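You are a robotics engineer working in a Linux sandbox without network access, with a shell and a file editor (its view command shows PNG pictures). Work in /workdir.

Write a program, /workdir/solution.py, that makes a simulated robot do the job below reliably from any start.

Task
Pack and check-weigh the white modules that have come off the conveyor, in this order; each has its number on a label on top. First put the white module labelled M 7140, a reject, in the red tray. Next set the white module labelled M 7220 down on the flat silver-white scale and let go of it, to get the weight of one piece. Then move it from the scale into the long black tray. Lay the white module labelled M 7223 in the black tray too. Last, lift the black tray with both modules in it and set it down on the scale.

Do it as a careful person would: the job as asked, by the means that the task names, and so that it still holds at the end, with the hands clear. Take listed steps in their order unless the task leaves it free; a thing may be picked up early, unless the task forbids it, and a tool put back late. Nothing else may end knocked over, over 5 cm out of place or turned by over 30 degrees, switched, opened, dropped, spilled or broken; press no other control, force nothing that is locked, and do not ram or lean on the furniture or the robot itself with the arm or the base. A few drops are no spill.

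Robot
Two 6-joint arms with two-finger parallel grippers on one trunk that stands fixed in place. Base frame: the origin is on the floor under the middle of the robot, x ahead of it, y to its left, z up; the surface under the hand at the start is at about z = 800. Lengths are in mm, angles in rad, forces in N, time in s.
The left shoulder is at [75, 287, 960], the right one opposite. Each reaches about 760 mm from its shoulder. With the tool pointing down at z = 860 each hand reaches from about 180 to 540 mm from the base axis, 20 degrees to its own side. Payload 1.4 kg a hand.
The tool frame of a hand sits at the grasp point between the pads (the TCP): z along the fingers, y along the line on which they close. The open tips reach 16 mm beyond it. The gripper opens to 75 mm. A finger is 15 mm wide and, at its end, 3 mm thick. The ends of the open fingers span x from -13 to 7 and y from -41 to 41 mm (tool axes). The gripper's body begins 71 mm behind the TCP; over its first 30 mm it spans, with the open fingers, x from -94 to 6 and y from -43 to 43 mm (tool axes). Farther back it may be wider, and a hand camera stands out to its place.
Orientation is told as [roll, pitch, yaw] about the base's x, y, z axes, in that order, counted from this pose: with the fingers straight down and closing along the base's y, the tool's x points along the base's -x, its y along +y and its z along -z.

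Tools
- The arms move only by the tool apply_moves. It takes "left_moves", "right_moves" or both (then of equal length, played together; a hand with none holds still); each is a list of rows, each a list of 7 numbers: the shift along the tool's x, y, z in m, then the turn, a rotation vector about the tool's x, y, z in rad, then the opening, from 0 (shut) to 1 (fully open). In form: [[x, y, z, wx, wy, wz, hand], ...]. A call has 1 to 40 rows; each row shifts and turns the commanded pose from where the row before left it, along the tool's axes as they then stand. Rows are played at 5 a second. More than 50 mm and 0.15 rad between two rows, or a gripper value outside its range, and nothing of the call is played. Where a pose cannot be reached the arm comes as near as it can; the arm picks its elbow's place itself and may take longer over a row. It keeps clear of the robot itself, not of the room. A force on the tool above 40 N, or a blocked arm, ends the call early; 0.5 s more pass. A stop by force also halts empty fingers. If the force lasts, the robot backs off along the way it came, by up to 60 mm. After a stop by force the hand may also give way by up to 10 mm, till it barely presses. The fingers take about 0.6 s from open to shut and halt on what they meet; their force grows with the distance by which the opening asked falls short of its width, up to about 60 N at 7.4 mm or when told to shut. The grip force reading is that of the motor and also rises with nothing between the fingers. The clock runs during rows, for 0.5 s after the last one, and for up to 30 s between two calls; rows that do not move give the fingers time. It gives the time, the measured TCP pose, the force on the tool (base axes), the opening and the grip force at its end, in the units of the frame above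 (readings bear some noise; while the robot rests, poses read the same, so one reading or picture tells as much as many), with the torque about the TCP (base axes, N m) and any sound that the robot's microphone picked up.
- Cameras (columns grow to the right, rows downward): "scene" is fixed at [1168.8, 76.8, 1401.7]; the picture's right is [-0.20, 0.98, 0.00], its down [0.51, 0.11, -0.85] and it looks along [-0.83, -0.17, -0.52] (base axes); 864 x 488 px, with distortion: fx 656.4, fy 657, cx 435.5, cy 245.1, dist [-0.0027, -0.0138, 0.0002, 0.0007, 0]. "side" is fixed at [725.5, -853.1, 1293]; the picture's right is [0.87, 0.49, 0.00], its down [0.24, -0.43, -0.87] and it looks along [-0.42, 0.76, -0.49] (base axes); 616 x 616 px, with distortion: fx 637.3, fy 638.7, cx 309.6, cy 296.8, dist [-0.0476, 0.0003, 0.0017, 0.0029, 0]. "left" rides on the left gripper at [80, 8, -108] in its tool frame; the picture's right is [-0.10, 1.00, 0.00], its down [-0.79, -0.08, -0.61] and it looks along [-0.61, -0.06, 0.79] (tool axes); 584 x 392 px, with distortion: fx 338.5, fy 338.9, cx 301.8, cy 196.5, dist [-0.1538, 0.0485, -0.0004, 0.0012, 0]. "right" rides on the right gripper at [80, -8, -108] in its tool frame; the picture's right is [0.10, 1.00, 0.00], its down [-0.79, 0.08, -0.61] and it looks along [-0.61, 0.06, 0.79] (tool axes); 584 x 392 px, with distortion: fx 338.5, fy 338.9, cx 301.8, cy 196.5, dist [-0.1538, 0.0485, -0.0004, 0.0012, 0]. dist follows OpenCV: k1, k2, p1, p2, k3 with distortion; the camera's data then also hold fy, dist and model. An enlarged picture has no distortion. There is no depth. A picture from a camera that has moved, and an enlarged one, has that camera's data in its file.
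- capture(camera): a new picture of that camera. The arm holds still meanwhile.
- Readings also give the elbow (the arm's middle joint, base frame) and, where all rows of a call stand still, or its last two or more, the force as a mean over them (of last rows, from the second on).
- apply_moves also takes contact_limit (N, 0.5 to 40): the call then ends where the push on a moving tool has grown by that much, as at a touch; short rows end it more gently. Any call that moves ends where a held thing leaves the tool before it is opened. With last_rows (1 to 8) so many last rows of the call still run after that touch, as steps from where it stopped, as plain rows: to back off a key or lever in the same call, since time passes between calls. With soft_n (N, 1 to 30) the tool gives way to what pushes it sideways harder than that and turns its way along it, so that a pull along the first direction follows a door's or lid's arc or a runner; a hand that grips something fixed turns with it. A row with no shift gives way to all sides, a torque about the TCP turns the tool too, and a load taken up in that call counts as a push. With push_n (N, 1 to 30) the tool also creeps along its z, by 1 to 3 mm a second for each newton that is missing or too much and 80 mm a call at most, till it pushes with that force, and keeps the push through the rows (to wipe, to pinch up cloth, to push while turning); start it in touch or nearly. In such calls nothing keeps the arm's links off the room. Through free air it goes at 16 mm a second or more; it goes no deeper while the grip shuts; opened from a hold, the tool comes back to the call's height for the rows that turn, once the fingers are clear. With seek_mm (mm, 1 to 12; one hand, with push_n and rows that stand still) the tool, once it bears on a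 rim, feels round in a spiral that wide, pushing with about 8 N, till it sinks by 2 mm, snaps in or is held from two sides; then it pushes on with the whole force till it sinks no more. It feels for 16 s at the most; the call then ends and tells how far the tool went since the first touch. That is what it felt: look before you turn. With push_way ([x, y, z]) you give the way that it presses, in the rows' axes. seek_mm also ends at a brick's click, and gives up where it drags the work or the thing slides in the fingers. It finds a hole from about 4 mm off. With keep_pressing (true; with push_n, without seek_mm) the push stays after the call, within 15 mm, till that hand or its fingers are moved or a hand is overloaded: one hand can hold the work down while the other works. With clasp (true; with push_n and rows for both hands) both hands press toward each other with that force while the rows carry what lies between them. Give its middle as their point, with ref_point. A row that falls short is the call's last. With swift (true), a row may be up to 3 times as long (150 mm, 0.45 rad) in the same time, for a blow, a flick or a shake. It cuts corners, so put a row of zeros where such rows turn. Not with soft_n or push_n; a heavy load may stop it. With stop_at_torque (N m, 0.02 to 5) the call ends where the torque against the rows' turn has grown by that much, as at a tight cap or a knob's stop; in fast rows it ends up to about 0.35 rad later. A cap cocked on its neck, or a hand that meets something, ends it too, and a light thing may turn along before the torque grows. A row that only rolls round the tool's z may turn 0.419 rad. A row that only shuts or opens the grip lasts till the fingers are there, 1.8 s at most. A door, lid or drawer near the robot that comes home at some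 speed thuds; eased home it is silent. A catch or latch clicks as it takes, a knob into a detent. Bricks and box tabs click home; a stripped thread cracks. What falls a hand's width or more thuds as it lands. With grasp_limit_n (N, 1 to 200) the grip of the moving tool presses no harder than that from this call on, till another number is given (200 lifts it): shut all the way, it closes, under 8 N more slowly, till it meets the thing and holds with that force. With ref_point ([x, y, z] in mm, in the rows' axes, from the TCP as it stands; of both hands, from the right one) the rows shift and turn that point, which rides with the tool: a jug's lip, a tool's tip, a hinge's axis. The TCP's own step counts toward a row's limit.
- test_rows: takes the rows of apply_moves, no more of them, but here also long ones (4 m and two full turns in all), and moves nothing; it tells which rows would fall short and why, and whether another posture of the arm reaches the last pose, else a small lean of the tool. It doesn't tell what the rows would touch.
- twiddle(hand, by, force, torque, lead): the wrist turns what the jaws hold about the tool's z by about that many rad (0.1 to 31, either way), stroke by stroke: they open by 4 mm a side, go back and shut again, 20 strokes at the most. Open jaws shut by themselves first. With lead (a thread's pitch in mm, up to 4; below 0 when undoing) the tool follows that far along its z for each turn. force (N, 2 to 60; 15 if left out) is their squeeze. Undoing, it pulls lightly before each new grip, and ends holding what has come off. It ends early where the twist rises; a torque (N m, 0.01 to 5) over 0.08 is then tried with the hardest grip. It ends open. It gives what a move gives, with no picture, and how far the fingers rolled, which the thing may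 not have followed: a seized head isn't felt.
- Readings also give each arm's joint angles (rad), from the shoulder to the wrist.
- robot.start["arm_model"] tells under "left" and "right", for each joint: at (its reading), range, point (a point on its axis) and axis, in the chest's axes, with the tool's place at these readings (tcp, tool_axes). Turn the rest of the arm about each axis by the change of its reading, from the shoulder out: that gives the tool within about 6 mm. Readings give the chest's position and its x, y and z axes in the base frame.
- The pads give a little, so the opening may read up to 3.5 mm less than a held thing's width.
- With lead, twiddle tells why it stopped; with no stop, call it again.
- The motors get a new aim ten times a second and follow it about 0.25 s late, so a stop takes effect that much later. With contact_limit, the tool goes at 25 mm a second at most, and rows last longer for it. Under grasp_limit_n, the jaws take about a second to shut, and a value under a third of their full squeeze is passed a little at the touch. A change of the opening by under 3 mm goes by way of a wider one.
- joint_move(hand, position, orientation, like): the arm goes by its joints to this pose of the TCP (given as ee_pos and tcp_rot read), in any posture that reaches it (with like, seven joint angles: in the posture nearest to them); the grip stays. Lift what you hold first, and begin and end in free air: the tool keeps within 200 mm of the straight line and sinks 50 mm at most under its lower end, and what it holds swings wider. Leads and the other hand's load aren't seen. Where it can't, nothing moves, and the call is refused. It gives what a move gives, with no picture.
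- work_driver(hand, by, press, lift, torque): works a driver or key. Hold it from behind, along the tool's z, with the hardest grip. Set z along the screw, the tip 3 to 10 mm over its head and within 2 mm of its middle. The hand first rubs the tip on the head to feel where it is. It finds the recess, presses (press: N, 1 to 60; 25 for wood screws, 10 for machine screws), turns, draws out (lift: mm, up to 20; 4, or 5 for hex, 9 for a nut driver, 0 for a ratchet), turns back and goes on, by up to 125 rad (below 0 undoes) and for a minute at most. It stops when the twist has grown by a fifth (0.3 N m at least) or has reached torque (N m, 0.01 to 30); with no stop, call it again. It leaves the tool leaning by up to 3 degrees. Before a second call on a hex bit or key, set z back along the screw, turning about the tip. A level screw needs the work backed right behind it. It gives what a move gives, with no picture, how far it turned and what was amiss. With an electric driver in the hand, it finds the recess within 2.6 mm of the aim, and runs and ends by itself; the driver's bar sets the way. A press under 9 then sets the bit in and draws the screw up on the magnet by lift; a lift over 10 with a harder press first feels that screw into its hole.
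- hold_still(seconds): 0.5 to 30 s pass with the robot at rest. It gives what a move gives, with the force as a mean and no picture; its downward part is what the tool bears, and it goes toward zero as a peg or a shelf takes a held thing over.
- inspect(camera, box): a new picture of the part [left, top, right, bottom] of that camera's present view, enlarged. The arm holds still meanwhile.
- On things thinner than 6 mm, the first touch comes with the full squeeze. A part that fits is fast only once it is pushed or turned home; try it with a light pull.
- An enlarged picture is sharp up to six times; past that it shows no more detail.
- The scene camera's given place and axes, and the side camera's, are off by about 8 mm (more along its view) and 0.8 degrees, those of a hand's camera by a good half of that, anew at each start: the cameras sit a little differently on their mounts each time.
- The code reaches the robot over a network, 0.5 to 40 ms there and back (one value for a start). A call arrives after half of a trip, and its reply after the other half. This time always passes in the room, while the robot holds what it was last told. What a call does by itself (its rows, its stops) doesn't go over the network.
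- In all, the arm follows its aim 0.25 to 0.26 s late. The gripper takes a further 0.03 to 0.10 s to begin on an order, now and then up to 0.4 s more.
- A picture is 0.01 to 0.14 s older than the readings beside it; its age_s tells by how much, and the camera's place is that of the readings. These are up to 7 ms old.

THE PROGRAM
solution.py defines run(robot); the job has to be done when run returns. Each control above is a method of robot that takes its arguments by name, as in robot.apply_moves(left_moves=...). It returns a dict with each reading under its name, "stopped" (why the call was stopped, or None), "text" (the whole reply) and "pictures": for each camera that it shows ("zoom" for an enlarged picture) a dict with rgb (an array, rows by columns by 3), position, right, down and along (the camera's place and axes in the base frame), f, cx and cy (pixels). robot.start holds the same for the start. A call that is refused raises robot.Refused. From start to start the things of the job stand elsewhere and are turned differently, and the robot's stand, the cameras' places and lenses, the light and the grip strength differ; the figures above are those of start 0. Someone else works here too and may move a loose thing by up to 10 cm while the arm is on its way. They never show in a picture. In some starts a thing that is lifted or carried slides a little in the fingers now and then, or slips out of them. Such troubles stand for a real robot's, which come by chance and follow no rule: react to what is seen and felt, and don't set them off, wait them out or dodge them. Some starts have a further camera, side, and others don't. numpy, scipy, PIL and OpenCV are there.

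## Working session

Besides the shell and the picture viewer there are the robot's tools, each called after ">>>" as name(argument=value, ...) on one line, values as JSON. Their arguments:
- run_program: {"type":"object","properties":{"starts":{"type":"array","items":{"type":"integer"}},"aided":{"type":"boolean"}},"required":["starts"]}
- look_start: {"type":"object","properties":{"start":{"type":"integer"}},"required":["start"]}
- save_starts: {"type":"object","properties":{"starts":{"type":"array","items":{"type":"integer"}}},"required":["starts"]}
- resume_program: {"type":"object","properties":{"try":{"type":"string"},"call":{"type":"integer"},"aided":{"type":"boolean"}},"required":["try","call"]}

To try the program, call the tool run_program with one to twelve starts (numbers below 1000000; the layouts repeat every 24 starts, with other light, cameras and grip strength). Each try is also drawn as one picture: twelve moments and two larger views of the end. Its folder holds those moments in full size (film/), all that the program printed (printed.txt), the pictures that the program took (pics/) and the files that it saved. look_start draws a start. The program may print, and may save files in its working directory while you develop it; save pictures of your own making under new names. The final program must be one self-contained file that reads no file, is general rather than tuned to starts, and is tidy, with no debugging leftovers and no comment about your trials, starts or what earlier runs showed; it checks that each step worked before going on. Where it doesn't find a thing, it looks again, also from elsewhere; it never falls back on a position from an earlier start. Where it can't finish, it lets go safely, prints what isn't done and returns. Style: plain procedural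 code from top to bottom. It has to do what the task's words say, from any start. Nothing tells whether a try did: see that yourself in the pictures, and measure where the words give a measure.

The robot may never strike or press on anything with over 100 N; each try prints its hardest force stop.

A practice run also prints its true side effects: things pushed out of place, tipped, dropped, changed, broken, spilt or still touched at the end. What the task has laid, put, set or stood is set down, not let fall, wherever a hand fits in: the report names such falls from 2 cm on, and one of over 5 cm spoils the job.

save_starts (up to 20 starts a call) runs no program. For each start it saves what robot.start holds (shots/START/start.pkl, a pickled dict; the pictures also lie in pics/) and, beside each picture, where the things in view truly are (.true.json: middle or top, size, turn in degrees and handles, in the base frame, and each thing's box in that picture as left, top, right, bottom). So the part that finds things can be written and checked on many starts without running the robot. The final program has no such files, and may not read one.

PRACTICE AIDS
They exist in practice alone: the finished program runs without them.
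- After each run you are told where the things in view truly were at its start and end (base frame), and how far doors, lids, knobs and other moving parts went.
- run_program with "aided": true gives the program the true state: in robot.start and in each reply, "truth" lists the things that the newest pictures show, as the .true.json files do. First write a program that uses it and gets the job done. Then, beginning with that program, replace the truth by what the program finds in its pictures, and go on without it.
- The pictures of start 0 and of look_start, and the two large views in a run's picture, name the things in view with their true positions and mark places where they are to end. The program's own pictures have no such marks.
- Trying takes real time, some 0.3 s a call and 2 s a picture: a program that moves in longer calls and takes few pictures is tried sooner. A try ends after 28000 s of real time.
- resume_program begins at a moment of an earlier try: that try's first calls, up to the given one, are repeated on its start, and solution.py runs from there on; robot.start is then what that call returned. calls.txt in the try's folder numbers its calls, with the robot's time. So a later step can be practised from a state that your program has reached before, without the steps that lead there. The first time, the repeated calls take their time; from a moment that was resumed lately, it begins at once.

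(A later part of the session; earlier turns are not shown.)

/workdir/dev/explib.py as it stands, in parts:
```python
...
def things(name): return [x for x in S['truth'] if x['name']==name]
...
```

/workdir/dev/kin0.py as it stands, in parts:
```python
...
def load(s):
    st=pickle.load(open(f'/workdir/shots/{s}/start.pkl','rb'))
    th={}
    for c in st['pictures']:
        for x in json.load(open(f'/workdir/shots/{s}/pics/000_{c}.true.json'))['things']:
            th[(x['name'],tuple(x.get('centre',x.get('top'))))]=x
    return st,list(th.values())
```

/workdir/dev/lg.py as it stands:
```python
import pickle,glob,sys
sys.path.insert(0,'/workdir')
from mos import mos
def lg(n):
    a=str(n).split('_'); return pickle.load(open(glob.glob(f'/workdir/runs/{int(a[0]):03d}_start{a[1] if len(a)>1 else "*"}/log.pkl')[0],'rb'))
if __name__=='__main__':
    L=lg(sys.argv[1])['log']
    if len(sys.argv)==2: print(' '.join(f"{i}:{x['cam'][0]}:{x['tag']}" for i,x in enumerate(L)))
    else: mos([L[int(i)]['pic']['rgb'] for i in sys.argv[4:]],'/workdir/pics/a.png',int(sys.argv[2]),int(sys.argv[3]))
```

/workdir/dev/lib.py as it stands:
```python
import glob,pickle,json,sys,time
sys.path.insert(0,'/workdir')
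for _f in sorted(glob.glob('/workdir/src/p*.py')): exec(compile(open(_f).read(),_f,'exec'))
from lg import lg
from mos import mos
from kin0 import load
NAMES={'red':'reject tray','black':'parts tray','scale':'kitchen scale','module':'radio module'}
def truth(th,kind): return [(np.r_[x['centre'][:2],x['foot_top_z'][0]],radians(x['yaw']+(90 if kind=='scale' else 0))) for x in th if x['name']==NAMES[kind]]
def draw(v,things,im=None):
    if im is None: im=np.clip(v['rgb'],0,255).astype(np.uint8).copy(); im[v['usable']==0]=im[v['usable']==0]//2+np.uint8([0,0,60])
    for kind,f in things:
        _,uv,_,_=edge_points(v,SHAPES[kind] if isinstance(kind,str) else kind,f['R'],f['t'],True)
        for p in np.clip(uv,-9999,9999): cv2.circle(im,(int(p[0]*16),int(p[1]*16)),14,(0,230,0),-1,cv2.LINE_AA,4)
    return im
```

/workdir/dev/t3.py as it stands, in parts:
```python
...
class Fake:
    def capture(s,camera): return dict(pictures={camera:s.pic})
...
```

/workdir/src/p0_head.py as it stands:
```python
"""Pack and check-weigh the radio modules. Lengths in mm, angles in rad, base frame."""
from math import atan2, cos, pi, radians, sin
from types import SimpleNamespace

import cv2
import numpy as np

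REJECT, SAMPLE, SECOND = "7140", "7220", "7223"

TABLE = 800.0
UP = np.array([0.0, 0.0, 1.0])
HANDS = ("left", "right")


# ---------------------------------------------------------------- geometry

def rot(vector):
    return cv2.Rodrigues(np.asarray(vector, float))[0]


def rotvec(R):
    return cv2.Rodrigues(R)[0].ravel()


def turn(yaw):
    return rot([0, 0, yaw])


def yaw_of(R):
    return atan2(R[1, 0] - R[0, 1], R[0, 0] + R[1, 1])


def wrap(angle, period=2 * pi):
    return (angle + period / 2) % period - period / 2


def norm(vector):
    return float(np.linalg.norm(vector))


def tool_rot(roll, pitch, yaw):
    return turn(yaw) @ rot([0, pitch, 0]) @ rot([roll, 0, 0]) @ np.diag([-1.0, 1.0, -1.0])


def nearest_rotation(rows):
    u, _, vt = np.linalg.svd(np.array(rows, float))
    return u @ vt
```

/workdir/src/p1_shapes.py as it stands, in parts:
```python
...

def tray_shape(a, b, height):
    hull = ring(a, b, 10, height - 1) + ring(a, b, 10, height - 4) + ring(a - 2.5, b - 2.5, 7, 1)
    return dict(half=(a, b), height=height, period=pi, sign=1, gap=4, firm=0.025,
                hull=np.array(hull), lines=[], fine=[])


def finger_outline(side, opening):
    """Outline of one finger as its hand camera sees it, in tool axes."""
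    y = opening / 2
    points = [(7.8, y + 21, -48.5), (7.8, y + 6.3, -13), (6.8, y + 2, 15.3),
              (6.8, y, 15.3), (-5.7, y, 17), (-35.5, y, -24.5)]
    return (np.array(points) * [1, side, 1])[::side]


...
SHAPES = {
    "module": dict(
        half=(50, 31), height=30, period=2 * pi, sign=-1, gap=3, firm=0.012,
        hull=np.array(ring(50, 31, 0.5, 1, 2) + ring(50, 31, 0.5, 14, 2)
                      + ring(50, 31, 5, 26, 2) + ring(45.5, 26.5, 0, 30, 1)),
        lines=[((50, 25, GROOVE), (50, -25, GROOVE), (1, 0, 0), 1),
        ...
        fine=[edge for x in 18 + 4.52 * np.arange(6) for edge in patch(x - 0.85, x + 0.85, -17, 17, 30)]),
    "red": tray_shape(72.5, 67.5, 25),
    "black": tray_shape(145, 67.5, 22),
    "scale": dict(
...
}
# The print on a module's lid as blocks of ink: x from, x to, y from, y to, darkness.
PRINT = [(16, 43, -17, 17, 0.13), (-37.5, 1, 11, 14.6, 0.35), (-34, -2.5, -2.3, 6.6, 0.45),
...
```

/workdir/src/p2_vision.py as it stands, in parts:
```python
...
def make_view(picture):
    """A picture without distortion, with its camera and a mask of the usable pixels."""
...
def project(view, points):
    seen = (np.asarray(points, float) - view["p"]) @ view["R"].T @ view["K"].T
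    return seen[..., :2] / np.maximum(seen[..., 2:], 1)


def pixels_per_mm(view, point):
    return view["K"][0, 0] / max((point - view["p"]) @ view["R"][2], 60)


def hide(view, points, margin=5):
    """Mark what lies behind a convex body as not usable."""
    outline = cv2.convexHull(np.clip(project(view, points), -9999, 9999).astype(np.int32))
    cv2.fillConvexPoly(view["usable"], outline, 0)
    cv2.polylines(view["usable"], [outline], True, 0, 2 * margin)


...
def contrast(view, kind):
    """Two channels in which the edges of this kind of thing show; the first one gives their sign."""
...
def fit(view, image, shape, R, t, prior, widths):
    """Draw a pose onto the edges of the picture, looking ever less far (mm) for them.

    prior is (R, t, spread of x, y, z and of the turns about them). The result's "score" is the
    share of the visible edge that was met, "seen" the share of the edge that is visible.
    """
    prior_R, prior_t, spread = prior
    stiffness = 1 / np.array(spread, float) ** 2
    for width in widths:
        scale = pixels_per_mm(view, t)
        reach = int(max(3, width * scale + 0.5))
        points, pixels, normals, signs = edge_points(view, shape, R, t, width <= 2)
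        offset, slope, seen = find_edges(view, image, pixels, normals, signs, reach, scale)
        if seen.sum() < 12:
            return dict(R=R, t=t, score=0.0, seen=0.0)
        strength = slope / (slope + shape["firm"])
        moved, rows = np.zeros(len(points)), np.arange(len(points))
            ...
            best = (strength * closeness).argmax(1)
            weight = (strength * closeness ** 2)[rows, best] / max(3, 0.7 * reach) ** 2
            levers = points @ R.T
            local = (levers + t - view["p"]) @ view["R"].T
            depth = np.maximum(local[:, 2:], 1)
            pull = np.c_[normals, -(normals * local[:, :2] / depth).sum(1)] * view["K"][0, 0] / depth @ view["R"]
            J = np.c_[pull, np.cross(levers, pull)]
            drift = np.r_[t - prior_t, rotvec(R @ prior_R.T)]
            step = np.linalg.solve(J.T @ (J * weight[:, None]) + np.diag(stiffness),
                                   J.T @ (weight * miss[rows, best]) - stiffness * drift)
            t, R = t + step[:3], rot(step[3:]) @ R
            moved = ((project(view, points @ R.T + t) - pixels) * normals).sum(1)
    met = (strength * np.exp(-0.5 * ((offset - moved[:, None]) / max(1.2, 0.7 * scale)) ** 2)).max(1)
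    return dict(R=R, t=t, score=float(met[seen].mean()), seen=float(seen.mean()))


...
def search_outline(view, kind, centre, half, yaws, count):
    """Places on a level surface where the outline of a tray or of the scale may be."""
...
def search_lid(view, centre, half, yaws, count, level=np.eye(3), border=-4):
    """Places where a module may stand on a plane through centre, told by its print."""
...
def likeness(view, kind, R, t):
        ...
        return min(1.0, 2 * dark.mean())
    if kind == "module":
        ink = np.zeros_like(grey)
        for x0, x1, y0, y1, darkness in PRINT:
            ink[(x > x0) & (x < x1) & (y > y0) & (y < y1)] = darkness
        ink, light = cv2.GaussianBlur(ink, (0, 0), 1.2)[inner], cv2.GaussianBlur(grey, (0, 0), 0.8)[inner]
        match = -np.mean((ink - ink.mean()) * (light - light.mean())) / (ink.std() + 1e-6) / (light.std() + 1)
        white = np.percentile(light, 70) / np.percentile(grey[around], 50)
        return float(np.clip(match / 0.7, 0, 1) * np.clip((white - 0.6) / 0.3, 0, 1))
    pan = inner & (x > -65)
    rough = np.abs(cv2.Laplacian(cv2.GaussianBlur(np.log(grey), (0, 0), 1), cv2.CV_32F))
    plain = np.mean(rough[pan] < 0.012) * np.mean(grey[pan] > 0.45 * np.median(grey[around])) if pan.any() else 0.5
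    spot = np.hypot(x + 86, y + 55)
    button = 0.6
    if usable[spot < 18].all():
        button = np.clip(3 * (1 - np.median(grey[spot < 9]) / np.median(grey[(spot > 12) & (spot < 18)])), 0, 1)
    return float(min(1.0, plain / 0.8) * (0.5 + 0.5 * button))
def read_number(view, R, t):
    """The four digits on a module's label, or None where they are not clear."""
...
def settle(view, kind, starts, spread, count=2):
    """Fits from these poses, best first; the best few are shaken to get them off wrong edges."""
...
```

View /workdir/pics/a.png

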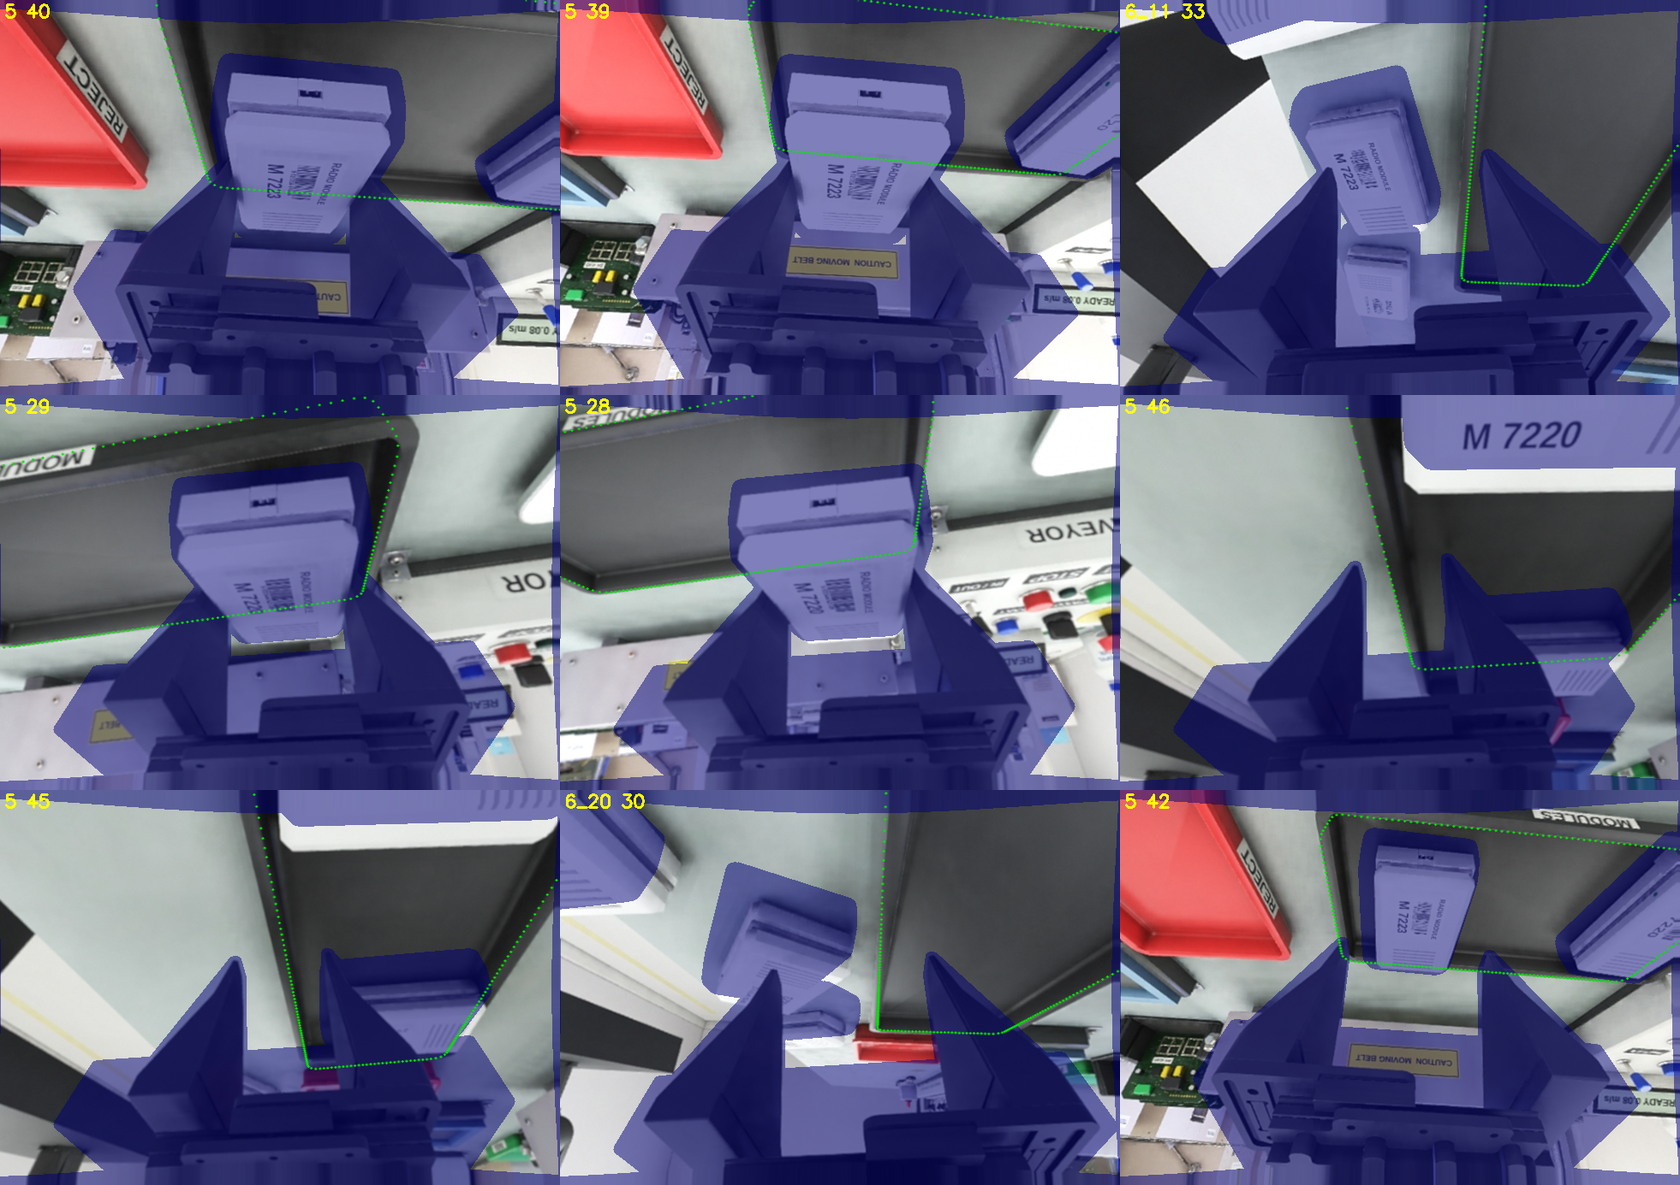

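View /workdir/pics/b.png

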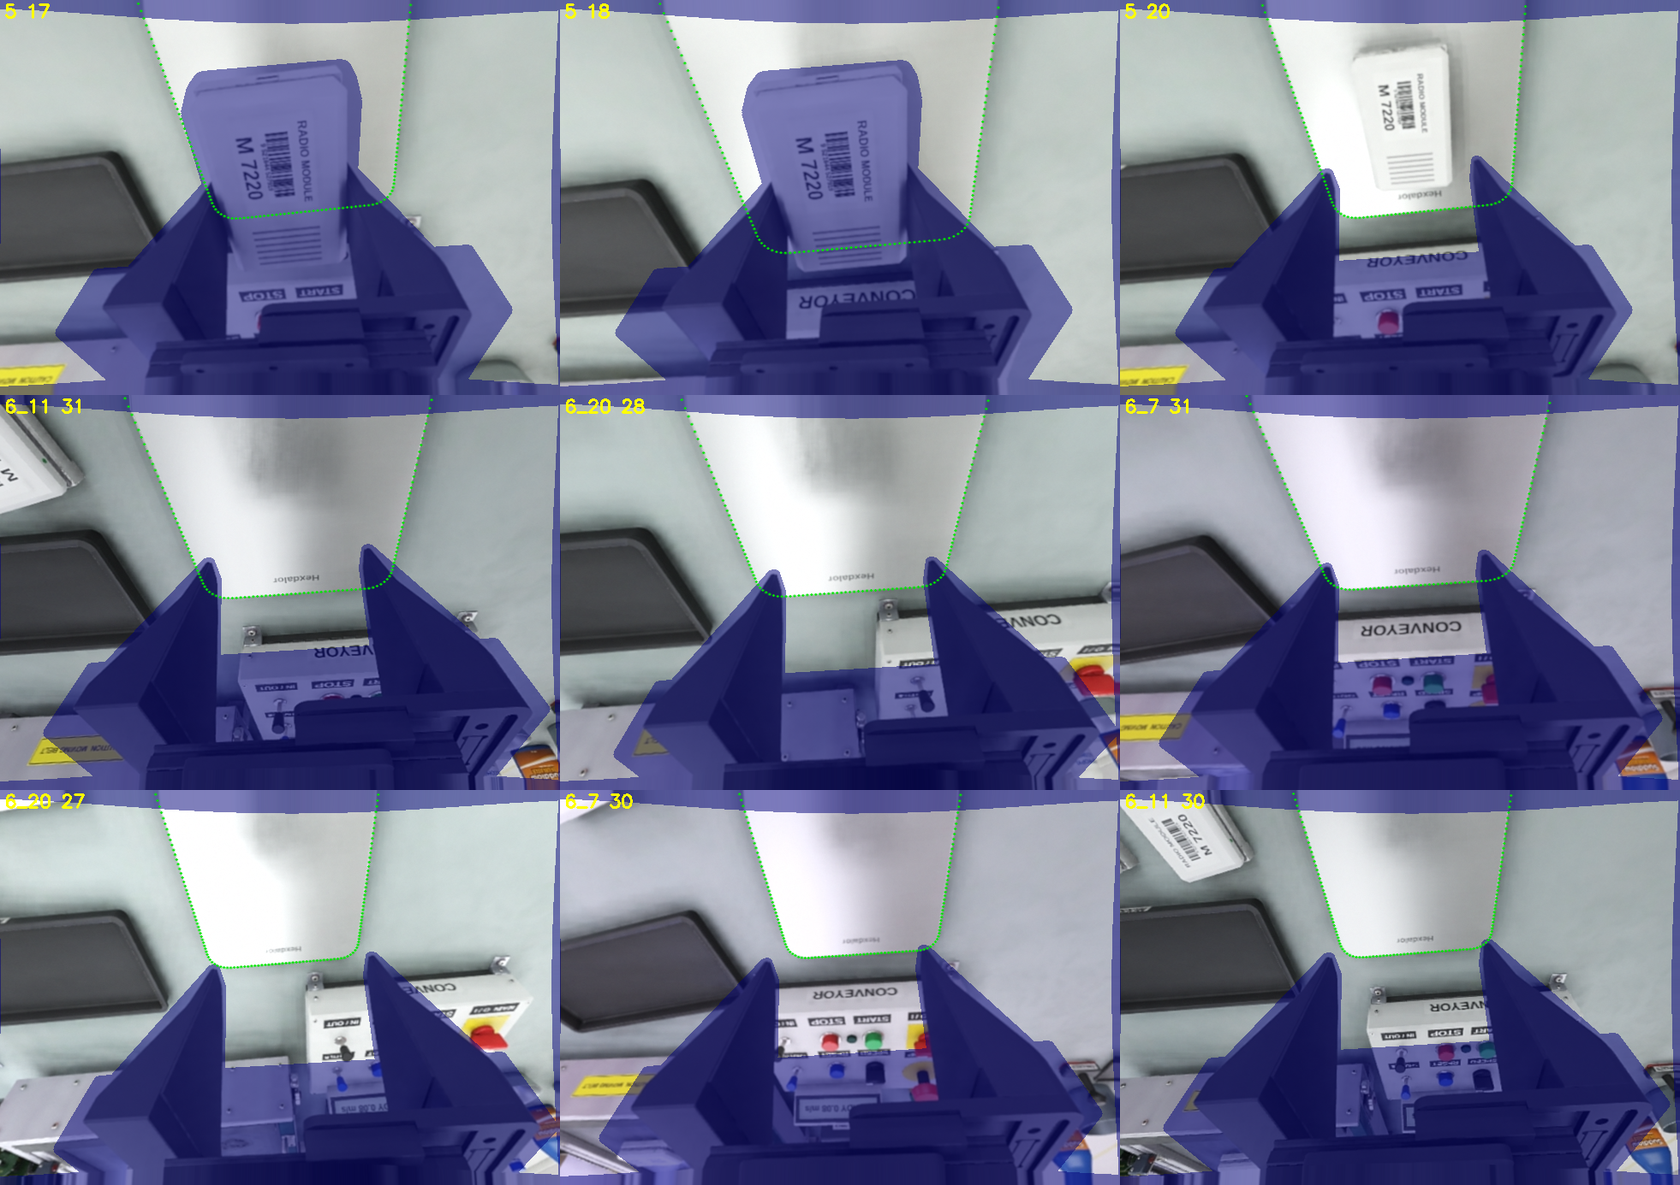

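```bash
cd /workdir; python3 - <<'E'
s=open('src/p0_head.py').read()
s=s.replace('''UP = np.array([0.0, 0.0, 1.0])
HANDS = ("left", "right")
''','''UP = np.array([0.0, 0.0, 1.0])
DOWN = np.diag([-1.0, 1.0, -1.0])
HANDS = ("left", "right")


class Setback(Exception):
    """Something went wrong that a new attempt may mend."""
''').replace("@ np.diag([-1.0, 1.0, -1.0])\n\n\ndef near","@ DOWN\n\n\ndef near")
s=s.rstrip()+'''


def tilt_of(R):
    return float(np.arccos(np.clip(R[2, 2], -1, 1)))


def combine(frame, local):
    """A pose is (place, axes). This gives, in the base frame, one that is told in another."""
    return frame[0] + frame[1] @ local[0], frame[1] @ local[1]


def invert(frame):
    return -frame[1].T @ frame[0], frame[1].T


def relative(frame, other):
    return combine(invert(frame), other)


def raised(frame, by):
    return frame[0] + by * UP, frame[1]


def backed(tool, by):
    return tool[0] - by * tool[1][:, 2], tool[1]


'''
open('src/p0_head.py','w').write(s)

s=open('src/p1_shapes.py').read()
s=s.replace('''def tray_shape(a, b, height):''','''def tray_shape(a, b, height, firm):''').replace("gap=4, firm=0.025,","gap=4, firm=firm,")
s=s.replace("tray_shape(72.5, 67.5, 25)","tray_shape(72.5, 67.5, 25, 0.04)").replace("tray_shape(145, 67.5, 22)","tray_shape(145, 67.5, 22, 0.06)")
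s=s.replace("# The print on","""# Where things are laid: height of the floor, its middle along x, and its half length and width.
FLOORS = {"red": (4, 0, 67.5, 62.5), "black": (4, 0, 140, 62.5), "scale": (18, 18, 73, 70)}
TITLES = {"red": "the red tray", "black": "the black tray", "scale": "the scale"}
# The print on""")
s=s.rstrip()+'''


def kind_of(name):
    return name if name in SHAPES else "module"


def title(name):
    return TITLES.get(name, "module M " + name)


def body(name, frame):
    return SHAPES[kind_of(name)]["hull"] @ frame[1].T + frame[0]


'''
open('src/p1_shapes.py','w').write(s)

s=open('src/p2_vision.py').read()
s=s.replace("prior is (R, t, spread of x, y, z and of the turns about them).","prior is (R, t, spread along and about its axes).")
s=s.replace("""    stiffness = 1 / np.array(spread, float) ** 2
""","""    axes = np.kron(np.eye(2), prior_R)
    stiffness = axes / np.array(spread, float) ** 2 @ axes.T
""").replace("+ np.diag(stiffness),","+ stiffness,").replace("- stiffness * drift)","- stiffness @ drift)")
s=s.replace('''    outline = cv2.convexHull(np.clip(project(view, points), -9999, 9999).astype(np.int32))
''','''    depth = (np.asarray(points) - view["p"]) @ view["R"][2]
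    if depth.max() < 20:
        return
    points = points + np.outer(np.maximum(20 - depth, 0), view["R"][2])
    outline = cv2.convexHull(project(view, points).astype(np.int32))
''')
s=s.replace("np.clip((white - 0.6) / 0.3, 0, 1)","np.clip((white - 0.4) / 0.3, 0, 1)")
open('src/p2_vision.py','w').write(s)
E
cat > src/p3_arm.py <<'E'
# ---------------------------------------------------------------- what the arms can reach

def arm_model(start, hand):
    model = start["arm_model"][hand]
    moving = [k for k, (low, high) in enumerate(model["range"]) if high > low]
    chest, axes = np.array(start["chest position"]), np.array(start["chest axes"]).T
    at, limits, points, ways = (np.array(model[key], float)[moving] for key in ("at", "range", "point", "axis"))
    limits += [0.1, -0.1]
    limits[2, 1] = min(limits[2, 1], 2.5)  # the elbow stays a little bent
    ways = ways @ axes.T / np.linalg.norm(ways, axis=1)[:, None]
    return dict(at=at, limits=limits, points=chest + points @ axes.T, ways=ways,
                tool=(chest + axes @ model["tcp"], axes @ nearest_rotation(model["tool_axes"]).T))


def reaches(arm, tool):
    """Whether there are joint angles within the limits that give this pose."""
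    p, R = tool
    bearing = atan2(*(p - arm["points"][0])[1::-1])
    roll = wrap(yaw_of(R @ DOWN) - bearing)
    q = np.array([bearing * arm["ways"][0, 2], 0.9, 1.7, 0.8, pi / 2, roll * np.sign(arm["ways"][5, 2])])
    for _ in range(16):
        q = np.clip(q, *arm["limits"].T)
        frame, points, ways = (np.zeros(3), np.eye(3)), [], []
        for point, way, angle in zip(arm["points"], arm["ways"], q - arm["at"]):
            points.append(frame[0] + frame[1] @ point)
            ways.append(frame[1] @ way)
            S = rot(way * angle)
            frame = combine(frame, (point - S @ point, S))
        place, axes = combine(frame, arm["tool"])
        miss = np.r_[p - place, 200 * rotvec(R @ axes.T)]
        if norm(miss) < 1:
            return True
        J = np.c_[np.cross(ways, place - np.array(points)), 200 * np.array(ways)]
        step = np.linalg.solve(J @ J.T + 100 * np.eye(6), J @ miss)
        q = q + step * min(1, 0.5 / np.abs(step).max())
    return False


def can_reach(job, hand, *tools):
    return all(reaches(job.arms[hand], tool) for tool in tools)


# ---------------------------------------------------------------- moving the arms

def pose(job, hand):
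    """The pose of a hand, its axes set right by the level thing that its camera saw last."""
    return np.array(job.reading[hand + "_ee_pos"]), job.level[hand] @ tool_rot(*job.reading[hand + "_tcp_rot"])


def play(job, hand, rows):
    for first in range(0, len(rows), 40):
        moves = [[float(value) for value in row] + [job.opening[hand]] for row in rows[first:first + 40]]
        job.reading = job.robot.apply_moves(**{hand + "_moves": moves})
        if job.reading["stopped"]:
            raise Setback(job.reading["stopped"])


def set_fingers(job, hand, opening):
    job.opening[hand] = opening
    play(job, hand, [np.zeros(6)] * 4)
    return job.reading[hand + "_grip_width"]


def go(job, hand, *goals, pace=30):
    """Move through these poses, gently, by at most pace mm a row. The wrist never turns past the rear."""
    p, R = pose(job, hand)
    rows = []
    for goal in goals:
        start, shift = p, goal[0] - p
        yaw, last_yaw = yaw_of(R @ DOWN), yaw_of(goal[1] @ DOWN)
        lean = turn(-yaw) @ R
        change = rotvec(lean.T @ turn(-last_yaw) @ goal[1])
        count = int(pi / 2 * max(norm(shift), 300 * (abs(last_yaw - yaw) + norm(change))) / pace) + 1
        for share in (1 - np.cos(np.arange(1, count + 1) * pi / count)) / 2:
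            q, S = start + share * shift, turn(yaw + share * (last_yaw - yaw)) @ lean @ rot(share * change)
            rows.append(np.r_[R.T @ job.level[hand] @ (q - p) / 1000, rotvec(R.T @ S)])
            p, R = q, S
    play(job, hand, rows)


def arrive(job, hand, goal, within=4, pace=30):
    """Go to a pose in free air and make up for what the soft joints leave undone."""
    for _ in range(4):
        p, R = pose(job, hand)
        if max(norm(goal[0] - p), 130 * norm(rotvec(R.T @ goal[1]))) < within:
            break
        go(job, hand, goal, pace=pace)


def travel(job, hand, goal):
    """Take the empty hand to a pose, above everything on the table."""
    p, R = here = pose(job, hand)
    way = []
    if norm(goal[0] - p) > 60 or norm(rotvec(R.T @ goal[1])) > 0.3:
        job.level[hand] = np.eye(3)
        way = [backed(tool, (TABLE + 125 - tool[0][2]) / -tool[1][2, 2])
               for tool in (here, goal) if tool[0][2] < TABLE + 115]
    go(job, hand, *way, goal)
    arrive(job, hand, goal, within=8)


def park(job, hand):
    rest = np.array([260, 380 if hand == "left" else -380, TABLE + 220]), DOWN
    if norm(pose(job, hand)[0] - rest[0]) > 30:
        travel(job, hand, rest)


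def take_turn(job, hand):
    """One arm works at a time; the other one waits at its side."""
    if job.hand != hand:
        park(job, job.hand)
        job.hand = hand


def touch_down(job, hand, goal, beyond):
    """Lower the hand till something bears it, and tell how far above the goal that was."""
    go(job, hand, raised(goal, 6), pace=8)
    short = 0
    while short < 6 and pose(job, hand)[0][2] > goal[0][2] - beyond:
        before = pose(job, hand)
        go(job, hand, raised(before, -4), pace=4)
        short = max(0, short + 3.2 - (before[0][2] - pose(job, hand)[0][2]))
    height = pose(job, hand)[0][2] - goal[0][2]
    go(job, hand, raised(pose(job, hand), short), pace=8)
    return height


E
cat > src/p4_look.py <<'E'
# ---------------------------------------------------------------- the cameras

def camera_mount(start, hand):
    """The axes and place of a hand's camera in the tool frame, set right by the fingers it shows."""
    view = make_view(start["pictures"][hand])
    R = tool_rot(*start[hand + "_tcp_rot"])
    view["R"], view["p"] = view["R"] @ R, R.T @ (view["p"] - start[hand + "_ee_pos"])
    outlines = [finger_outline(side, start[hand + "_grip_width"]) for side in (1, -1)]
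    shape = dict(hull=[], fine=[], gap=2, firm=0.03,
                 lines=[(a, b, (1, 0, 0), 1) for points in outlines for a, b in zip(points, points[1:])])
    image, prior = contrast(view, "fingers"), (np.eye(3), np.zeros(3), [8, 8, 8, 1e-4, 1e-4, 1e-4])
    fits = [fit(view, image, shape, np.eye(3), np.array([x, y, z], float), prior, (5, 2, 1, 1))
            for x in (-8, 0, 8) for y in (-3, 3) for z in (-10, 0, 10)]
    best = max(fits, key=lambda found: found["score"])
    return view["R"], view["p"] - (best["t"] if best["score"] > 0.4 else 0)


def take_view(job, camera, box=None):
    """A new view; in that of a hand's camera the gripper is masked."""
    reply = job.robot.inspect(camera=camera, box=box) if box else job.robot.capture(camera=camera)
    view = make_view(reply["pictures"]["zoom" if box else camera])
    if camera in HANDS:
        p, R = pose(job, camera)
        axes, place = job.mounts[camera]
        if box:
            axes = view["R"] @ tool_rot(*job.reading[camera + "_tcp_rot"])
        view["R"], view["p"] = axes @ R.T, p + R @ place
        opening = job.reading[camera + "_grip_width"]
        parts = [[(x, y, z) for x in (-90, 5) for y in (-46, 46) for z in (-54, -75)]]
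        for side in (1, -1):
            root = [(x, side * (opening / 2 + y), -58) for x in (-50, 0) for y in (0, 16)]
            parts.append(np.r_[finger_outline(side, opening), root])
        for part in parts:
            hide(view, np.array(part) @ R.T + p, 4)
    return view


def search(view, kind, centre, half, yaws, heights, count):
    """Poses from which a fit is worth starting, on level planes at these heights above centre."""
    places = [hit for height in heights for hit in (
        search_lid(view, centre + height * UP, half, yaws, count) if kind == "module"
        else search_outline(view, kind, centre + height * UP, half, yaws, count))]
    return [(turn(yaw), place) for _, place, yaw in places]


def all_yaws(kind):
    return np.arange(0, SHAPES[kind]["period"], radians({"module": 10, "black": 4}.get(kind, 6)))


# ---------------------------------------------------------------- finding things from afar

def close_up(job, camera, view, kind, t):
    """An enlarged view of the thing that seems to be at t, or None if that is out of sight."""
    pad = int(0.06 * view["rgb"].shape[1] / 1.12)
    size = np.array(view["rgb"].shape[1::-1]) - 2 * pad
    middle = project(view, t + 15 * UP) - pad
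    half = (np.hypot(*SHAPES[kind]["half"]) + 35) * pixels_per_mm(view, t) * np.array([1, 0.85])
    low, high = np.maximum(middle - half, 0), np.minimum(middle + half, size)
    if (high - low < half).any():
        return None
    return take_view(job, camera, [int(value) for value in np.r_[low, high]])


def spot(job, camera, names):
    """Look over the whole table with one camera; notes and gives those of the things that it shows."""
    view, spotted = take_view(job, camera), set()
    centre, half = np.array([520, 0, TABLE]), (250, 620)
    spread = [20, 20, 10, 0.05, 0.05, 0.3] if camera in HANDS else [20, 20, 8, 0.015, 0.015, 0.3]
    for kind in sorted({kind_of(name) for name in names}):
        if kind == "module":
            hits = search_lid(view, centre, half, all_yaws(kind), 14, border=7)
        else:
            hits = search_outline(view, kind, centre, half, all_yaws(kind), 6)
        flips = (0, pi) if SHAPES[kind]["period"] > pi else (0,)
        starts = [(turn(yaw + flip), place) for _, place, yaw in hits for flip in flips]
        tried, best = [], 0.4
        for rough in settle(view, kind, starts, spread, 0):
            if len(tried) == (6 if kind == "module" else 3) or rough["rating"] < 0.4 * best - 0.1:
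                break
            if any(norm(rough["t"] - t) < 50 for t in tried) or (kind != "module" and rough["rating"] < best - 0.2):
                continue
            tried.append(rough["t"])
            close = close_up(job, camera, view, kind, rough["t"])
            if close is None:
                continue
            starts = [(rough["R"], rough["t"])] + search(close, kind, rough["t"], (24, 24), all_yaws(kind), [0], 2)
            found = settle(close, kind, starts, spread)[0]
            name = read_number(close, found["R"], found["t"]) if kind == "module" else kind
            ray = found["t"] - close["p"]
            place = close["p"] + ray * (TABLE - close["p"][2]) / ray[2]
            if name in names and place[0] < 720 and (kind == "module" or found["rating"] > best):
                job.things[name] = place, turn(yaw_of(found["R"]))
                spotted.add(name)
                best = best if kind == "module" else found["rating"]
            if all(name in spotted for name in names if kind_of(name) == "module") and kind == "module":
                break
    return spotted


def find(job, names, attempt=0):
    """Find things wherever they are: with the fixed cameras, and with the hands' from several places."""
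    outlooks = [(camera, None) for camera in ("scene", "side") if camera in job.robot.start["pictures"]]
    outlooks += [("left" if y > 0 else "right", np.array([x, y, TABLE + 220]))
                 for x, y in ((340, 150), (340, -150), (340, 380), (340, -380), (450, 60), (450, -300))]
    missing = set(names)
    for camera, place in outlooks[attempt:] + outlooks[:attempt]:
        if place is None:
            park(job, job.hand)
        else:
            take_turn(job, camera)
            travel(job, camera, (place, DOWN))
        missing -= spot(job, camera, missing)
        if not missing:
            return
    raise Setback("cannot find " + ", ".join(sorted(map(title, missing))))


# ---------------------------------------------------------------- measuring things from close by

def note(job, hand, name, found, levels=True):
    """Keep a fitted pose. A thing that stands level shows how the hand truly leans."""
    p = pose(job, hand)[0]
    level = np.eye(3)
    if levels and tilt_of(job.level[hand].T @ found["R"]) < radians(8):
        level = turn(yaw_of(found["R"])) @ found["R"].T
    job.level[hand] = level @ job.level[hand]
    job.things[name] = p + level @ (found["t"] - p), level @ found["R"]
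    return job.things[name]


def sight_module(job, view, label):
    """The fit of the module with this label, in or about its last known place, or None."""
    t, R = job.things[label]
    spread = [25, 25, 15, 0.1, 0.1, 0.3]
    unread = None
    for stage in range(3):
        if stage == 0:
            starts = [(R, t)] + search(view, "module", t, (30, 30), yaw_of(R) + np.radians([-8, 0, 8]), (-8, 8), 1)
        elif stage == 1:
            starts = search(view, "module", t, (140, 140), all_yaws("module"), (-20, -10, 0, 10, 20), 3)
        else:
            slants = [rot([0.26 * cos(w), 0.26 * sin(w), 0]) for w in np.arange(6) * pi / 3]
            starts = [(slant @ turn(yaw), place) for slant in slants for height in (0, 15) for _, place, yaw
                      in search_lid(view, t + height * UP, (120, 120), all_yaws("module"), 2, slant)]
        for found in settle(view, "module", starts, spread, 3):
            if found["rating"] < 0.35:
                break
            number = read_number(view, found["R"], found["t"])
            if number == label:
                return found
            if number is None and unread is None and found["rating"] > 0.5 and norm(found["t"] - t) < 30:
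                unread = found
        if unread and label in job.read:
            return unread
    return None


def sight_place(view, kind, frame, spread, reach):
    """The fit of a tray or the scale within reach mm of where it was, or None."""
    t, R = frame
    starts = [(R, t)]
    if reach:
        yaws = yaw_of(R) + np.radians(np.arange(-32, 33, 4))
        starts += search(view, kind, t, (reach, reach), yaws, (-12, 0, 12) if spread[2] > 5 else (0,), 3)
    fits = settle(view, kind, starts, spread)
    found = max(fits, key=lambda found: found["rating"] - 0.0006 * norm(found["t"] - t))
    return found if found["rating"] > 0.3 else None


def vantage(job, hand, tool, name):
    """Draw a pose back so far that the near edge of the thing comes into the hand's picture."""
    p, R = tool
    eye, ray = p + R @ job.mounts[hand][1], R @ [-sin(0.26), 0, cos(0.26)]
    ahead = np.cross(R[:, 1], UP) / norm(R[:2, 1])
    top_of_picture = eye + ray * (job.things[name][0][2] - eye[2]) / ray[2]
    return p + ahead * min(0, ((body(name, job.things[name]) - top_of_picture) @ ahead).min()), R


def examine(job, name, hand=None, tool=None):
    """Measure a tray or the scale with an empty hand, if given from about this pose; gives the view."""
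    for _ in range(4):
        t, R = job.things[name]
        side = hand or HANDS[int(t[1] < 0)]
        bearing = atan2(*(t - job.arms[side]["points"][0])[1::-1])
        facing = yaw_of(R) + pi / 2 if name == "black" else yaw_of(R)
        facing = bearing + wrap(facing - bearing, pi if name == "black" else pi / 2)
        tools = ([tool] if tool else []) + [(t, tool_rot(0, -radians(lean), facing)) for lean in range(0, 50, 8)]
        tools = [vantage(job, side, (np.r_[p[:2], TABLE + 130], S), name) for p, S in tools]
        outlook = next((tool for tool in tools if can_reach(job, side, tool)), None)
        if outlook is None:
            raise Setback(f"{title(name)} is out of reach")
        take_turn(job, side)
        travel(job, side, outlook)
        view = take_view(job, side)
        found = sight_place(view, name, (t, R), [25, 25, 12, 0.06, 0.06, 0.2], 130)
        if found is None:
            raise Setback(f"{title(name)} is not where it was")
        moved = note(job, side, name, found)[0] - t
        if norm(moved[:2]) < 30:
            return view, found
        tool = tool and (tool[0] + moved, tool[1])
    raise Setback(f"{title(name)} keeps moving")


def lies_on(module, place, name):
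    """Whether a module lies flat on the floor of a tray or on the pan of the scale."""
    height, middle, a, b = FLOORS[name]
    local = relative(place, module)
    corners = body("", local) - [middle, 0, 0]
    return (np.abs(corners[:, :2]).max(0) < [a + 9, b + 9]).all() and tilt_of(local[1]) < radians(8)


E
cat > src/p5_plan.py <<'E'
# ---------------------------------------------------------------- choosing a hand and a grasp

SLOT = 75  # modules lie across the black tray this far from its middle, with room for the fingers between them


def berths(job, label, name):
    """The poses, in its own frame, that a tray or the scale has for a module."""
    height, middle = FLOORS[name][:2]
    if name == "red":
        return [(np.array([0, 0, height]), turn(k * pi / 2)) for k in range(4)]
    if name == "scale":
        return [(np.array([middle, 0, height]), turn(k * pi)) for k in range(2)]
    tray = job.things[name]
    others = [job.things[other] for other in (SAMPLE, SECOND) if other != label]
    taken = [relative(tray, other)[0][0] for other in others if lies_on(other, tray, name)]
    side = -np.sign(taken[0]) if taken else np.sign(relative(tray, job.things[label])[0][0])
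    along = max(SLOT, side * taken[0] + 100) if taken else SLOT
    return [(np.array([side * along, 0, height]), turn(k * pi / 2)) for k in (1, -1)]


def plan_move(job, module, goals, hands=HANDS):
    """The hand, the grasp (in the module's frame) and the number of the goal that take least leaning."""
    options = []
    for hand in hands:
        shoulder = job.arms[hand]["points"][0]
        for flip in (0, pi):
            for number, goal in enumerate(goals):
                rolls = [abs(wrap(yaw_of(R) + flip - atan2(*(t - shoulder)[1::-1]))) for t, R in (module, goal)]
                stretch = max(norm(t - shoulder) for t, _ in (module, goal))
                options += [(abs(lean) * (2 if lean < 0 else 1) + 0.4 * back + 8 * rolls[0] + 14 * rolls[1]
                             + stretch / 20, hand, number, (turn(flip) @ [-back, 0, 22], tool_rot(0, -radians(lean), flip)))
                            for lean in range(-10, 46, 5) for back in (0, 24) if max(rolls) < 2.1]
    for _, hand, number, grasp in sorted(options, key=lambda option: option[0]):
        put, take = combine(goals[number], grasp), combine(module, grasp)
        if can_reach(job, hand, raised(put, 50), raised(take, 50), put, take, backed(take, 90), backed(put, 70)):
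            return hand, grasp, number
    return None


def is_free(job, name, frame, gap):
    """Whether a thing could stand on the table there, with a gap to all the others."""
    def footprint(other, where, margin):
        size = 2 * (np.array(SHAPES[kind_of(other)]["half"]) + margin)
        return tuple(where[0][:2]), tuple(size), np.degrees(yaw_of(where[1]))

    others = [other for other in job.things if other != name and (name != "black" or other in SHAPES)]
    return not any(cv2.rotatedRectangleIntersection(footprint(name, frame, gap),
                                                    footprint(other, job.things[other], 0))[0] for other in others)


def free_places(job, name, near):
    """Free poses in the row in which the modules came, the ones nearest to near first."""
    front = job.things["scale"][0][0] - SHAPES["scale"]["half"][0]
    xs, yaws, gap = ((95, 130), (pi / 2,), 20) if name == "black" else ((65, 100), np.arange(-2, 6) * pi / 4, 18)
    places = [(np.array([front + x, y, TABLE]), turn(yaw)) for x in xs
              for y in np.arange(job.row[0] - 30, job.row[1] + 30, 30) for yaw in yaws]
    return sorted((place for place in places if is_free(job, name, place, gap)), key=lambda place: norm(place[0] - near))


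def plan_carry(job, tray, goal, hands=HANDS):
    """The hand, the pinch at the middle of the near rim (in the tray's frame) and the tray's goal."""
    side = np.sign(relative(tray, (np.zeros(3), np.eye(3)))[0][1])
    goal = max(((goal[0], goal[1] @ turn(flip)) for flip in (0, pi)), key=lambda goal: -side * goal[1][0, 1])
    for lean in (10, 0, 15, 20, 25, 30, 35):
        for hand in hands:
            for flip in (0, pi):
                pinch = np.array([0, side * 64.5, 22]), rot([-side * radians(7), 0, 0]) @ tool_rot(0, -radians(lean), flip)
                take, put = combine(tray, pinch), combine(goal, pinch)
                if can_reach(job, hand, raised(take, 55), raised(put, 35), take, put, backed(take, 80), backed(put, 70)):
                    return hand, pinch, goal
    return None


E
cd dev; cat > t5.py <<'E'
from lib import *
for s in range(24):
    st,th=load(s)
    job=SimpleNamespace(arms={h:arm_model(st,h) for h in HANDS},things={})
    ms=sorted(truth(th,'module'),key=lambda a:a[0][1])
    for n,m in zip((REJECT,SECOND,SAMPLE),ms): job.things[n]=(m[0],turn(m[1]))
    job.row=(ms[0][0][1],ms[2][0][1])
    for k in('red','black','scale'):
        t=truth(th,k); job.things[k]=(t[0][0],turn(t[0][1])) if t else (np.array([600,-250 if s==3 else -150,800.]),turn(0))
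    o=f'{s:2d}'; t0=time.time()
    for lab,d in((REJECT,'red'),(SAMPLE,'scale'),(SAMPLE,'black'),(SECOND,'black')):
        G=[combine(job.things[d],b) for b in berths(job,lab,d)]; p=plan_move(job,job.things[lab],G)
        if p: o+=f" | {p[0][0]} lean {np.degrees(np.arcsin(p[1][1][0,2]*np.sign(-p[1][1][0,0]))):3.0f} back {abs(p[1][0][0]):2.0f} yaw {np.degrees(yaw_of(job.things[lab][1]@p[1][1]@DOWN)):4.0f}>{np.degrees(yaw_of(G[p[2]][1]@p[1][1]@DOWN)):4.0f}"
        else: o+=' | NONE'+' '*28
        job.things[lab]=G[p[2] if p else 0]
    goal=combine(job.things['scale'],(np.array([18,0,18.]),turn(pi/2))); p=plan_carry(job,job.things['black'],goal)
    if p: o+=f" | {p[0][0]} {np.degrees(np.arcsin(abs(p[1][1][0,2]))):.0f} z {combine(job.things['black'],p[1])[1][:,2].round(2)}"
    else:
        for pl in free_places(job,'black',goal[0]):
            p=plan_carry(job,pl,goal) and plan_carry(job,job.things['black'],pl)
            if p: o+=f' | relay {p[0][0]} {np.degrees(np.arcsin(abs(p[1][1][0,2]))):.0f} {pl[0].round()}'; break
        else: o+=' | NONE'
    print(o,f'{time.time()-t0:.1f}s')
print(st.keys())
E
python3 t5.py
```

```text
 0 | r lean  -0 back  0 yaw  -11> -54 | l lean  -0 back  0 yaw   59>  -0 | l lean  25 back  0 yaw   -0>  10 | r lean  20 back  0 yaw  -22>  10 | l 20 z [ 0.17 -0.32 -0.93] 0.1s
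 1 | r lean  10 back  0 yaw  -69>  14 | l lean   5 back  0 yaw -107>   0 | l lean  35 back  0 yaw    0>   1 | r lean  20 back  0 yaw  -36>   1 | l 35 z [ 0.11 -0.57 -0.81] 0.2s
 2 | r lean  10 back  0 yaw   -5>   0 | l lean   5 back  0 yaw  -90>  -0 | l lean  35 back  0 yaw   -0>   1 | r lean  30 back  0 yaw   78>   1 | l 30 z [ 0.11 -0.5  -0.86] 0.2s
 3 | r lean  20 back  0 yaw   71>  -0 | l lean  10 back  0 yaw   16>   0 | l lean  35 back  0 yaw    0>   0 | r lean  40 back  0 yaw  -16>   0 | l 35 z [ 0.1  -0.57 -0.81] 0.2s
 4 | r lean  25 back  0 yaw   66>  -0 | l lean  15 back  0 yaw   76>  -0 | l lean  25 back  0 yaw   -0>   0 | l lean  40 back  0 yaw    0>   0 | l 10 z [ 0.12 -0.17 -0.98] 0.2sTraceback (most recent call last):
  File "/workdir/dev/t5.py", line 19, in <module>
    for pl in free_places(job,'black',goal[0]):
              ~~~~~~~~~~~^^^^^^^^^^^^^^^^^^^^^
  File "/workdir/src/p5_plan.py", line 57, in free_places
    return sorted((place for place in places if is_free(job, name, place, gap)), key=lambda place: norm(place[0] - near))
  File "/workdir/src/p5_plan.py", line 57, in <genexpr>
    return sorted((place for place in places if is_free(job, name, place, gap)), key=lambda place: norm(place[0] - near))
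                                                ~~~~~~~^^^^^^^^^^^^^^^^^^^^^^^
  File "/workdir/src/p5_plan.py", line 47, in is_free
    return not any(cv2.rotatedRectangleIntersection(footprint(name, frame, gap),
               ~~~^^^^^^^^^^^^^^^^^^^^^^^^^^^^^^^^^^^^^^^^^^^^^^^^^^^^^^^^^^^^^^
                                                    footprint(other, job.things[other], 0))[0] for other in others)
                                                    ^^^^^^^^^^^^^^^^^^^^^^^^^^^^^^^^^^^^^^^^^^^^^^^^^^^^^^^^^^^^^^^
  File "/workdir/src/p5_plan.py", line 47, in <genexpr>
    return not any(cv2.rotatedRectangleIntersection(footprint(name, frame, gap),
                   ~~~~~~~~~~~~~~~~~~~~~~~~~~~~~~~~^^^^^^^^^^^^^^^^^^^^^^^^^^^^^
                                                    footprint(other, job.things[other], 0))[0] for other in others)
                                                    ^^^^^^^^^^^^^^^^^^^^^^^^^^^^^^^^^^^^^^^
cv2.error: OpenCV(4.12.0) :-1: error: (-5:Bad argument) in function 'rotatedRectangleIntersection'
> Overload resolution failed:
>  - Can't parse ''rect2' size'. Sequence item with index 0 has a wrong type
>  - Can't parse ''rect2' size'. Sequence item with index 0 has a wrong type
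```

```bash
cd /workdir; sed -i 's/size = 2 \* (np.array(SHAPES\[kind_of(other)\]\["half"\]) + margin)/size = 2.0 * (np.array(SHAPES[kind_of(other)]["half"]) + margin)/' src/p5_plan.py; cd dev; python3 t5.py | tail -20
```

```text
 5 | r lean   5 back  0 yaw  100>  16 | l lean   5 back  0 yaw  -71>  -0 | l lean  45 back  0 yaw   -0>  21 | r lean  35 back 24 yaw   80>  21 | NONE 0.8s
 6 | r lean   5 back  0 yaw   89>  -1 | l lean   5 back  0 yaw   12>   0 | l lean  35 back  0 yaw    0>   0 | r lean  20 back  0 yaw   75>   0 | l 35 z [ 0.1  -0.57 -0.81] 0.2s
 7 | r lean   5 back  0 yaw   98>   0 | l lean   0 back  0 yaw  -77>   0 | l lean  10 back  0 yaw    0>   9 | r lean  35 back  0 yaw   34>   9 | l 10 z [ 0.15 -0.15 -0.98] 0.1s
 8 | r lean  10 back  0 yaw  -29>  35 | l lean   5 back  0 yaw   -3>  -0 | l lean  40 back  0 yaw   -0> -23 | l lean  40 back  0 yaw  -40> -23 | relay r 35 [500.   1. 800.] 0.3s
 9 | r lean  10 back  0 yaw  -70>  -7 | l lean   5 back  0 yaw -101>  -0 | l lean  35 back  0 yaw   -0>   0 | r lean  30 back  0 yaw   64>   0 | l 35 z [ 0.1  -0.57 -0.81] 0.2s
10 | r lean   0 back  0 yaw    0> -22 | l lean  -0 back  0 yaw  -73>  -0 | NONE                             | l lean  30 back  0 yaw  -88> -50 | l 25 z [ 0.39  0.19 -0.9 ] 0.3s
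11 | r lean   5 back  0 yaw   86>   3 | l lean  -0 back  0 yaw   10>  -0 | l lean  15 back  0 yaw   -0>   0 | r lean  15 back 24 yaw  100>   0 | l 10 z [ 0.12 -0.17 -0.98] 0.1s
12 | r lean  15 back  0 yaw  -20>   4 | l lean   5 back  0 yaw  -34>  -0 | l lean  20 back  0 yaw   -0>   0 | r lean  35 back  0 yaw    0>   0 | l 10 z [ 0.12 -0.17 -0.98] 0.1s
13 | r lean  -0 back  0 yaw  -17>  24 | l lean   5 back  0 yaw  -24>  -0 | l lean  45 back 24 yaw   -0>  -9 | r lean  30 back  0 yaw   95>  -9 | relay r 20 [500. -43. 800.] 0.3s
14 | r lean   5 back  0 yaw  105> -38 | l lean  10 back  0 yaw  -85>  -0 | l lean  30 back  0 yaw   -0>   0 | r lean  40 back 24 yaw   59>   0 | l 0 z [ 0.12  0.   -0.99] 0.2s
15 | r lean   5 back  0 yaw   -6>  -3 | l lean   0 back  0 yaw  -82>   0 | l lean  30 back  0 yaw    0>  -9 | r lean   5 back  0 yaw   59>  -9 | l 25 z [ 0.04 -0.43 -0.9 ] 0.1s
16 | r lean  10 back  0 yaw  -16>  11 | l lean   5 back  0 yaw  -77>   0 | l lean  40 back  0 yaw    0> -15 | r lean  20 back  0 yaw   95> -15 | relay r 10 [500.  11. 800.] 0.2s
17 | r lean  -0 back  0 yaw  100> -31 | l lean   0 back  0 yaw  -55>   0 | l lean  25 back  0 yaw    0> -11 | r lean  25 back  0 yaw   82> -11 | l 10 z [ 0.08 -0.19 -0.98] 0.1s
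18 | r lean  15 back  0 yaw   -2>   0 | l lean   5 back  0 yaw   41>  -0 | l lean  10 back 24 yaw   -0>   0 | l lean  30 back  0 yaw  -65>   0 | l 10 z [ 0.12 -0.17 -0.98] 0.1s
19 | r lean  10 back  0 yaw  -66>  -8 | l lean  10 back  0 yaw   23>  -0 | l lean  45 back  0 yaw   -0>   0 | r lean  15 back  0 yaw  -20>   0 | r 30 z [ 0.11  0.5  -0.86] 0.2s
20 | r lean  10 back  0 yaw   17>   0 | l lean   5 back  0 yaw  -86>   0 | l lean  35 back  0 yaw    0>   0 | r lean  20 back  0 yaw   56>   0 | l 30 z [ 0.11 -0.5  -0.86] 0.2s
21 | r lean  20 back  0 yaw   84>   6 | l lean  15 back  0 yaw  -75>  -0 | l lean  30 back  0 yaw   -0>   3 | l lean  45 back  0 yaw  -81>   3 | l 0 z [ 0.12  0.01 -0.99] 0.2s
22 | r lean  10 back  0 yaw  -59>  -3 | l lean   0 back  0 yaw    6>   0 | l lean  10 back  0 yaw    0>   0 | r lean  20 back  0 yaw  107>   0 | l 10 z [ 0.12 -0.17 -0.98] 0.1s
23 | r lean  10 back  0 yaw   16>  -0 | l lean   5 back  0 yaw -113>   0 | l lean  35 back  0 yaw    0> -12 | r lean  20 back  0 yaw  -45> -12 | l 35 z [-0.02 -0.58 -0.81] 0.2s
dict_keys(['stopped', 'text', 't', 'left_ee_pos', 'left_tcp_rot', 'left_contact_force', 'left_moment', 'left_grip_width', 'left_grasp_force', 'left_joint angles', 'left_elbow', 'right_ee_pos', 'right_tcp_rot', 'right_contact_force', 'right_moment', 'right_grip_width', 'right_grasp_force', 'right_joint angles', 'right_elbow', 'chest position', 'chest axes', 'pictures', 'arm_model'])
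```

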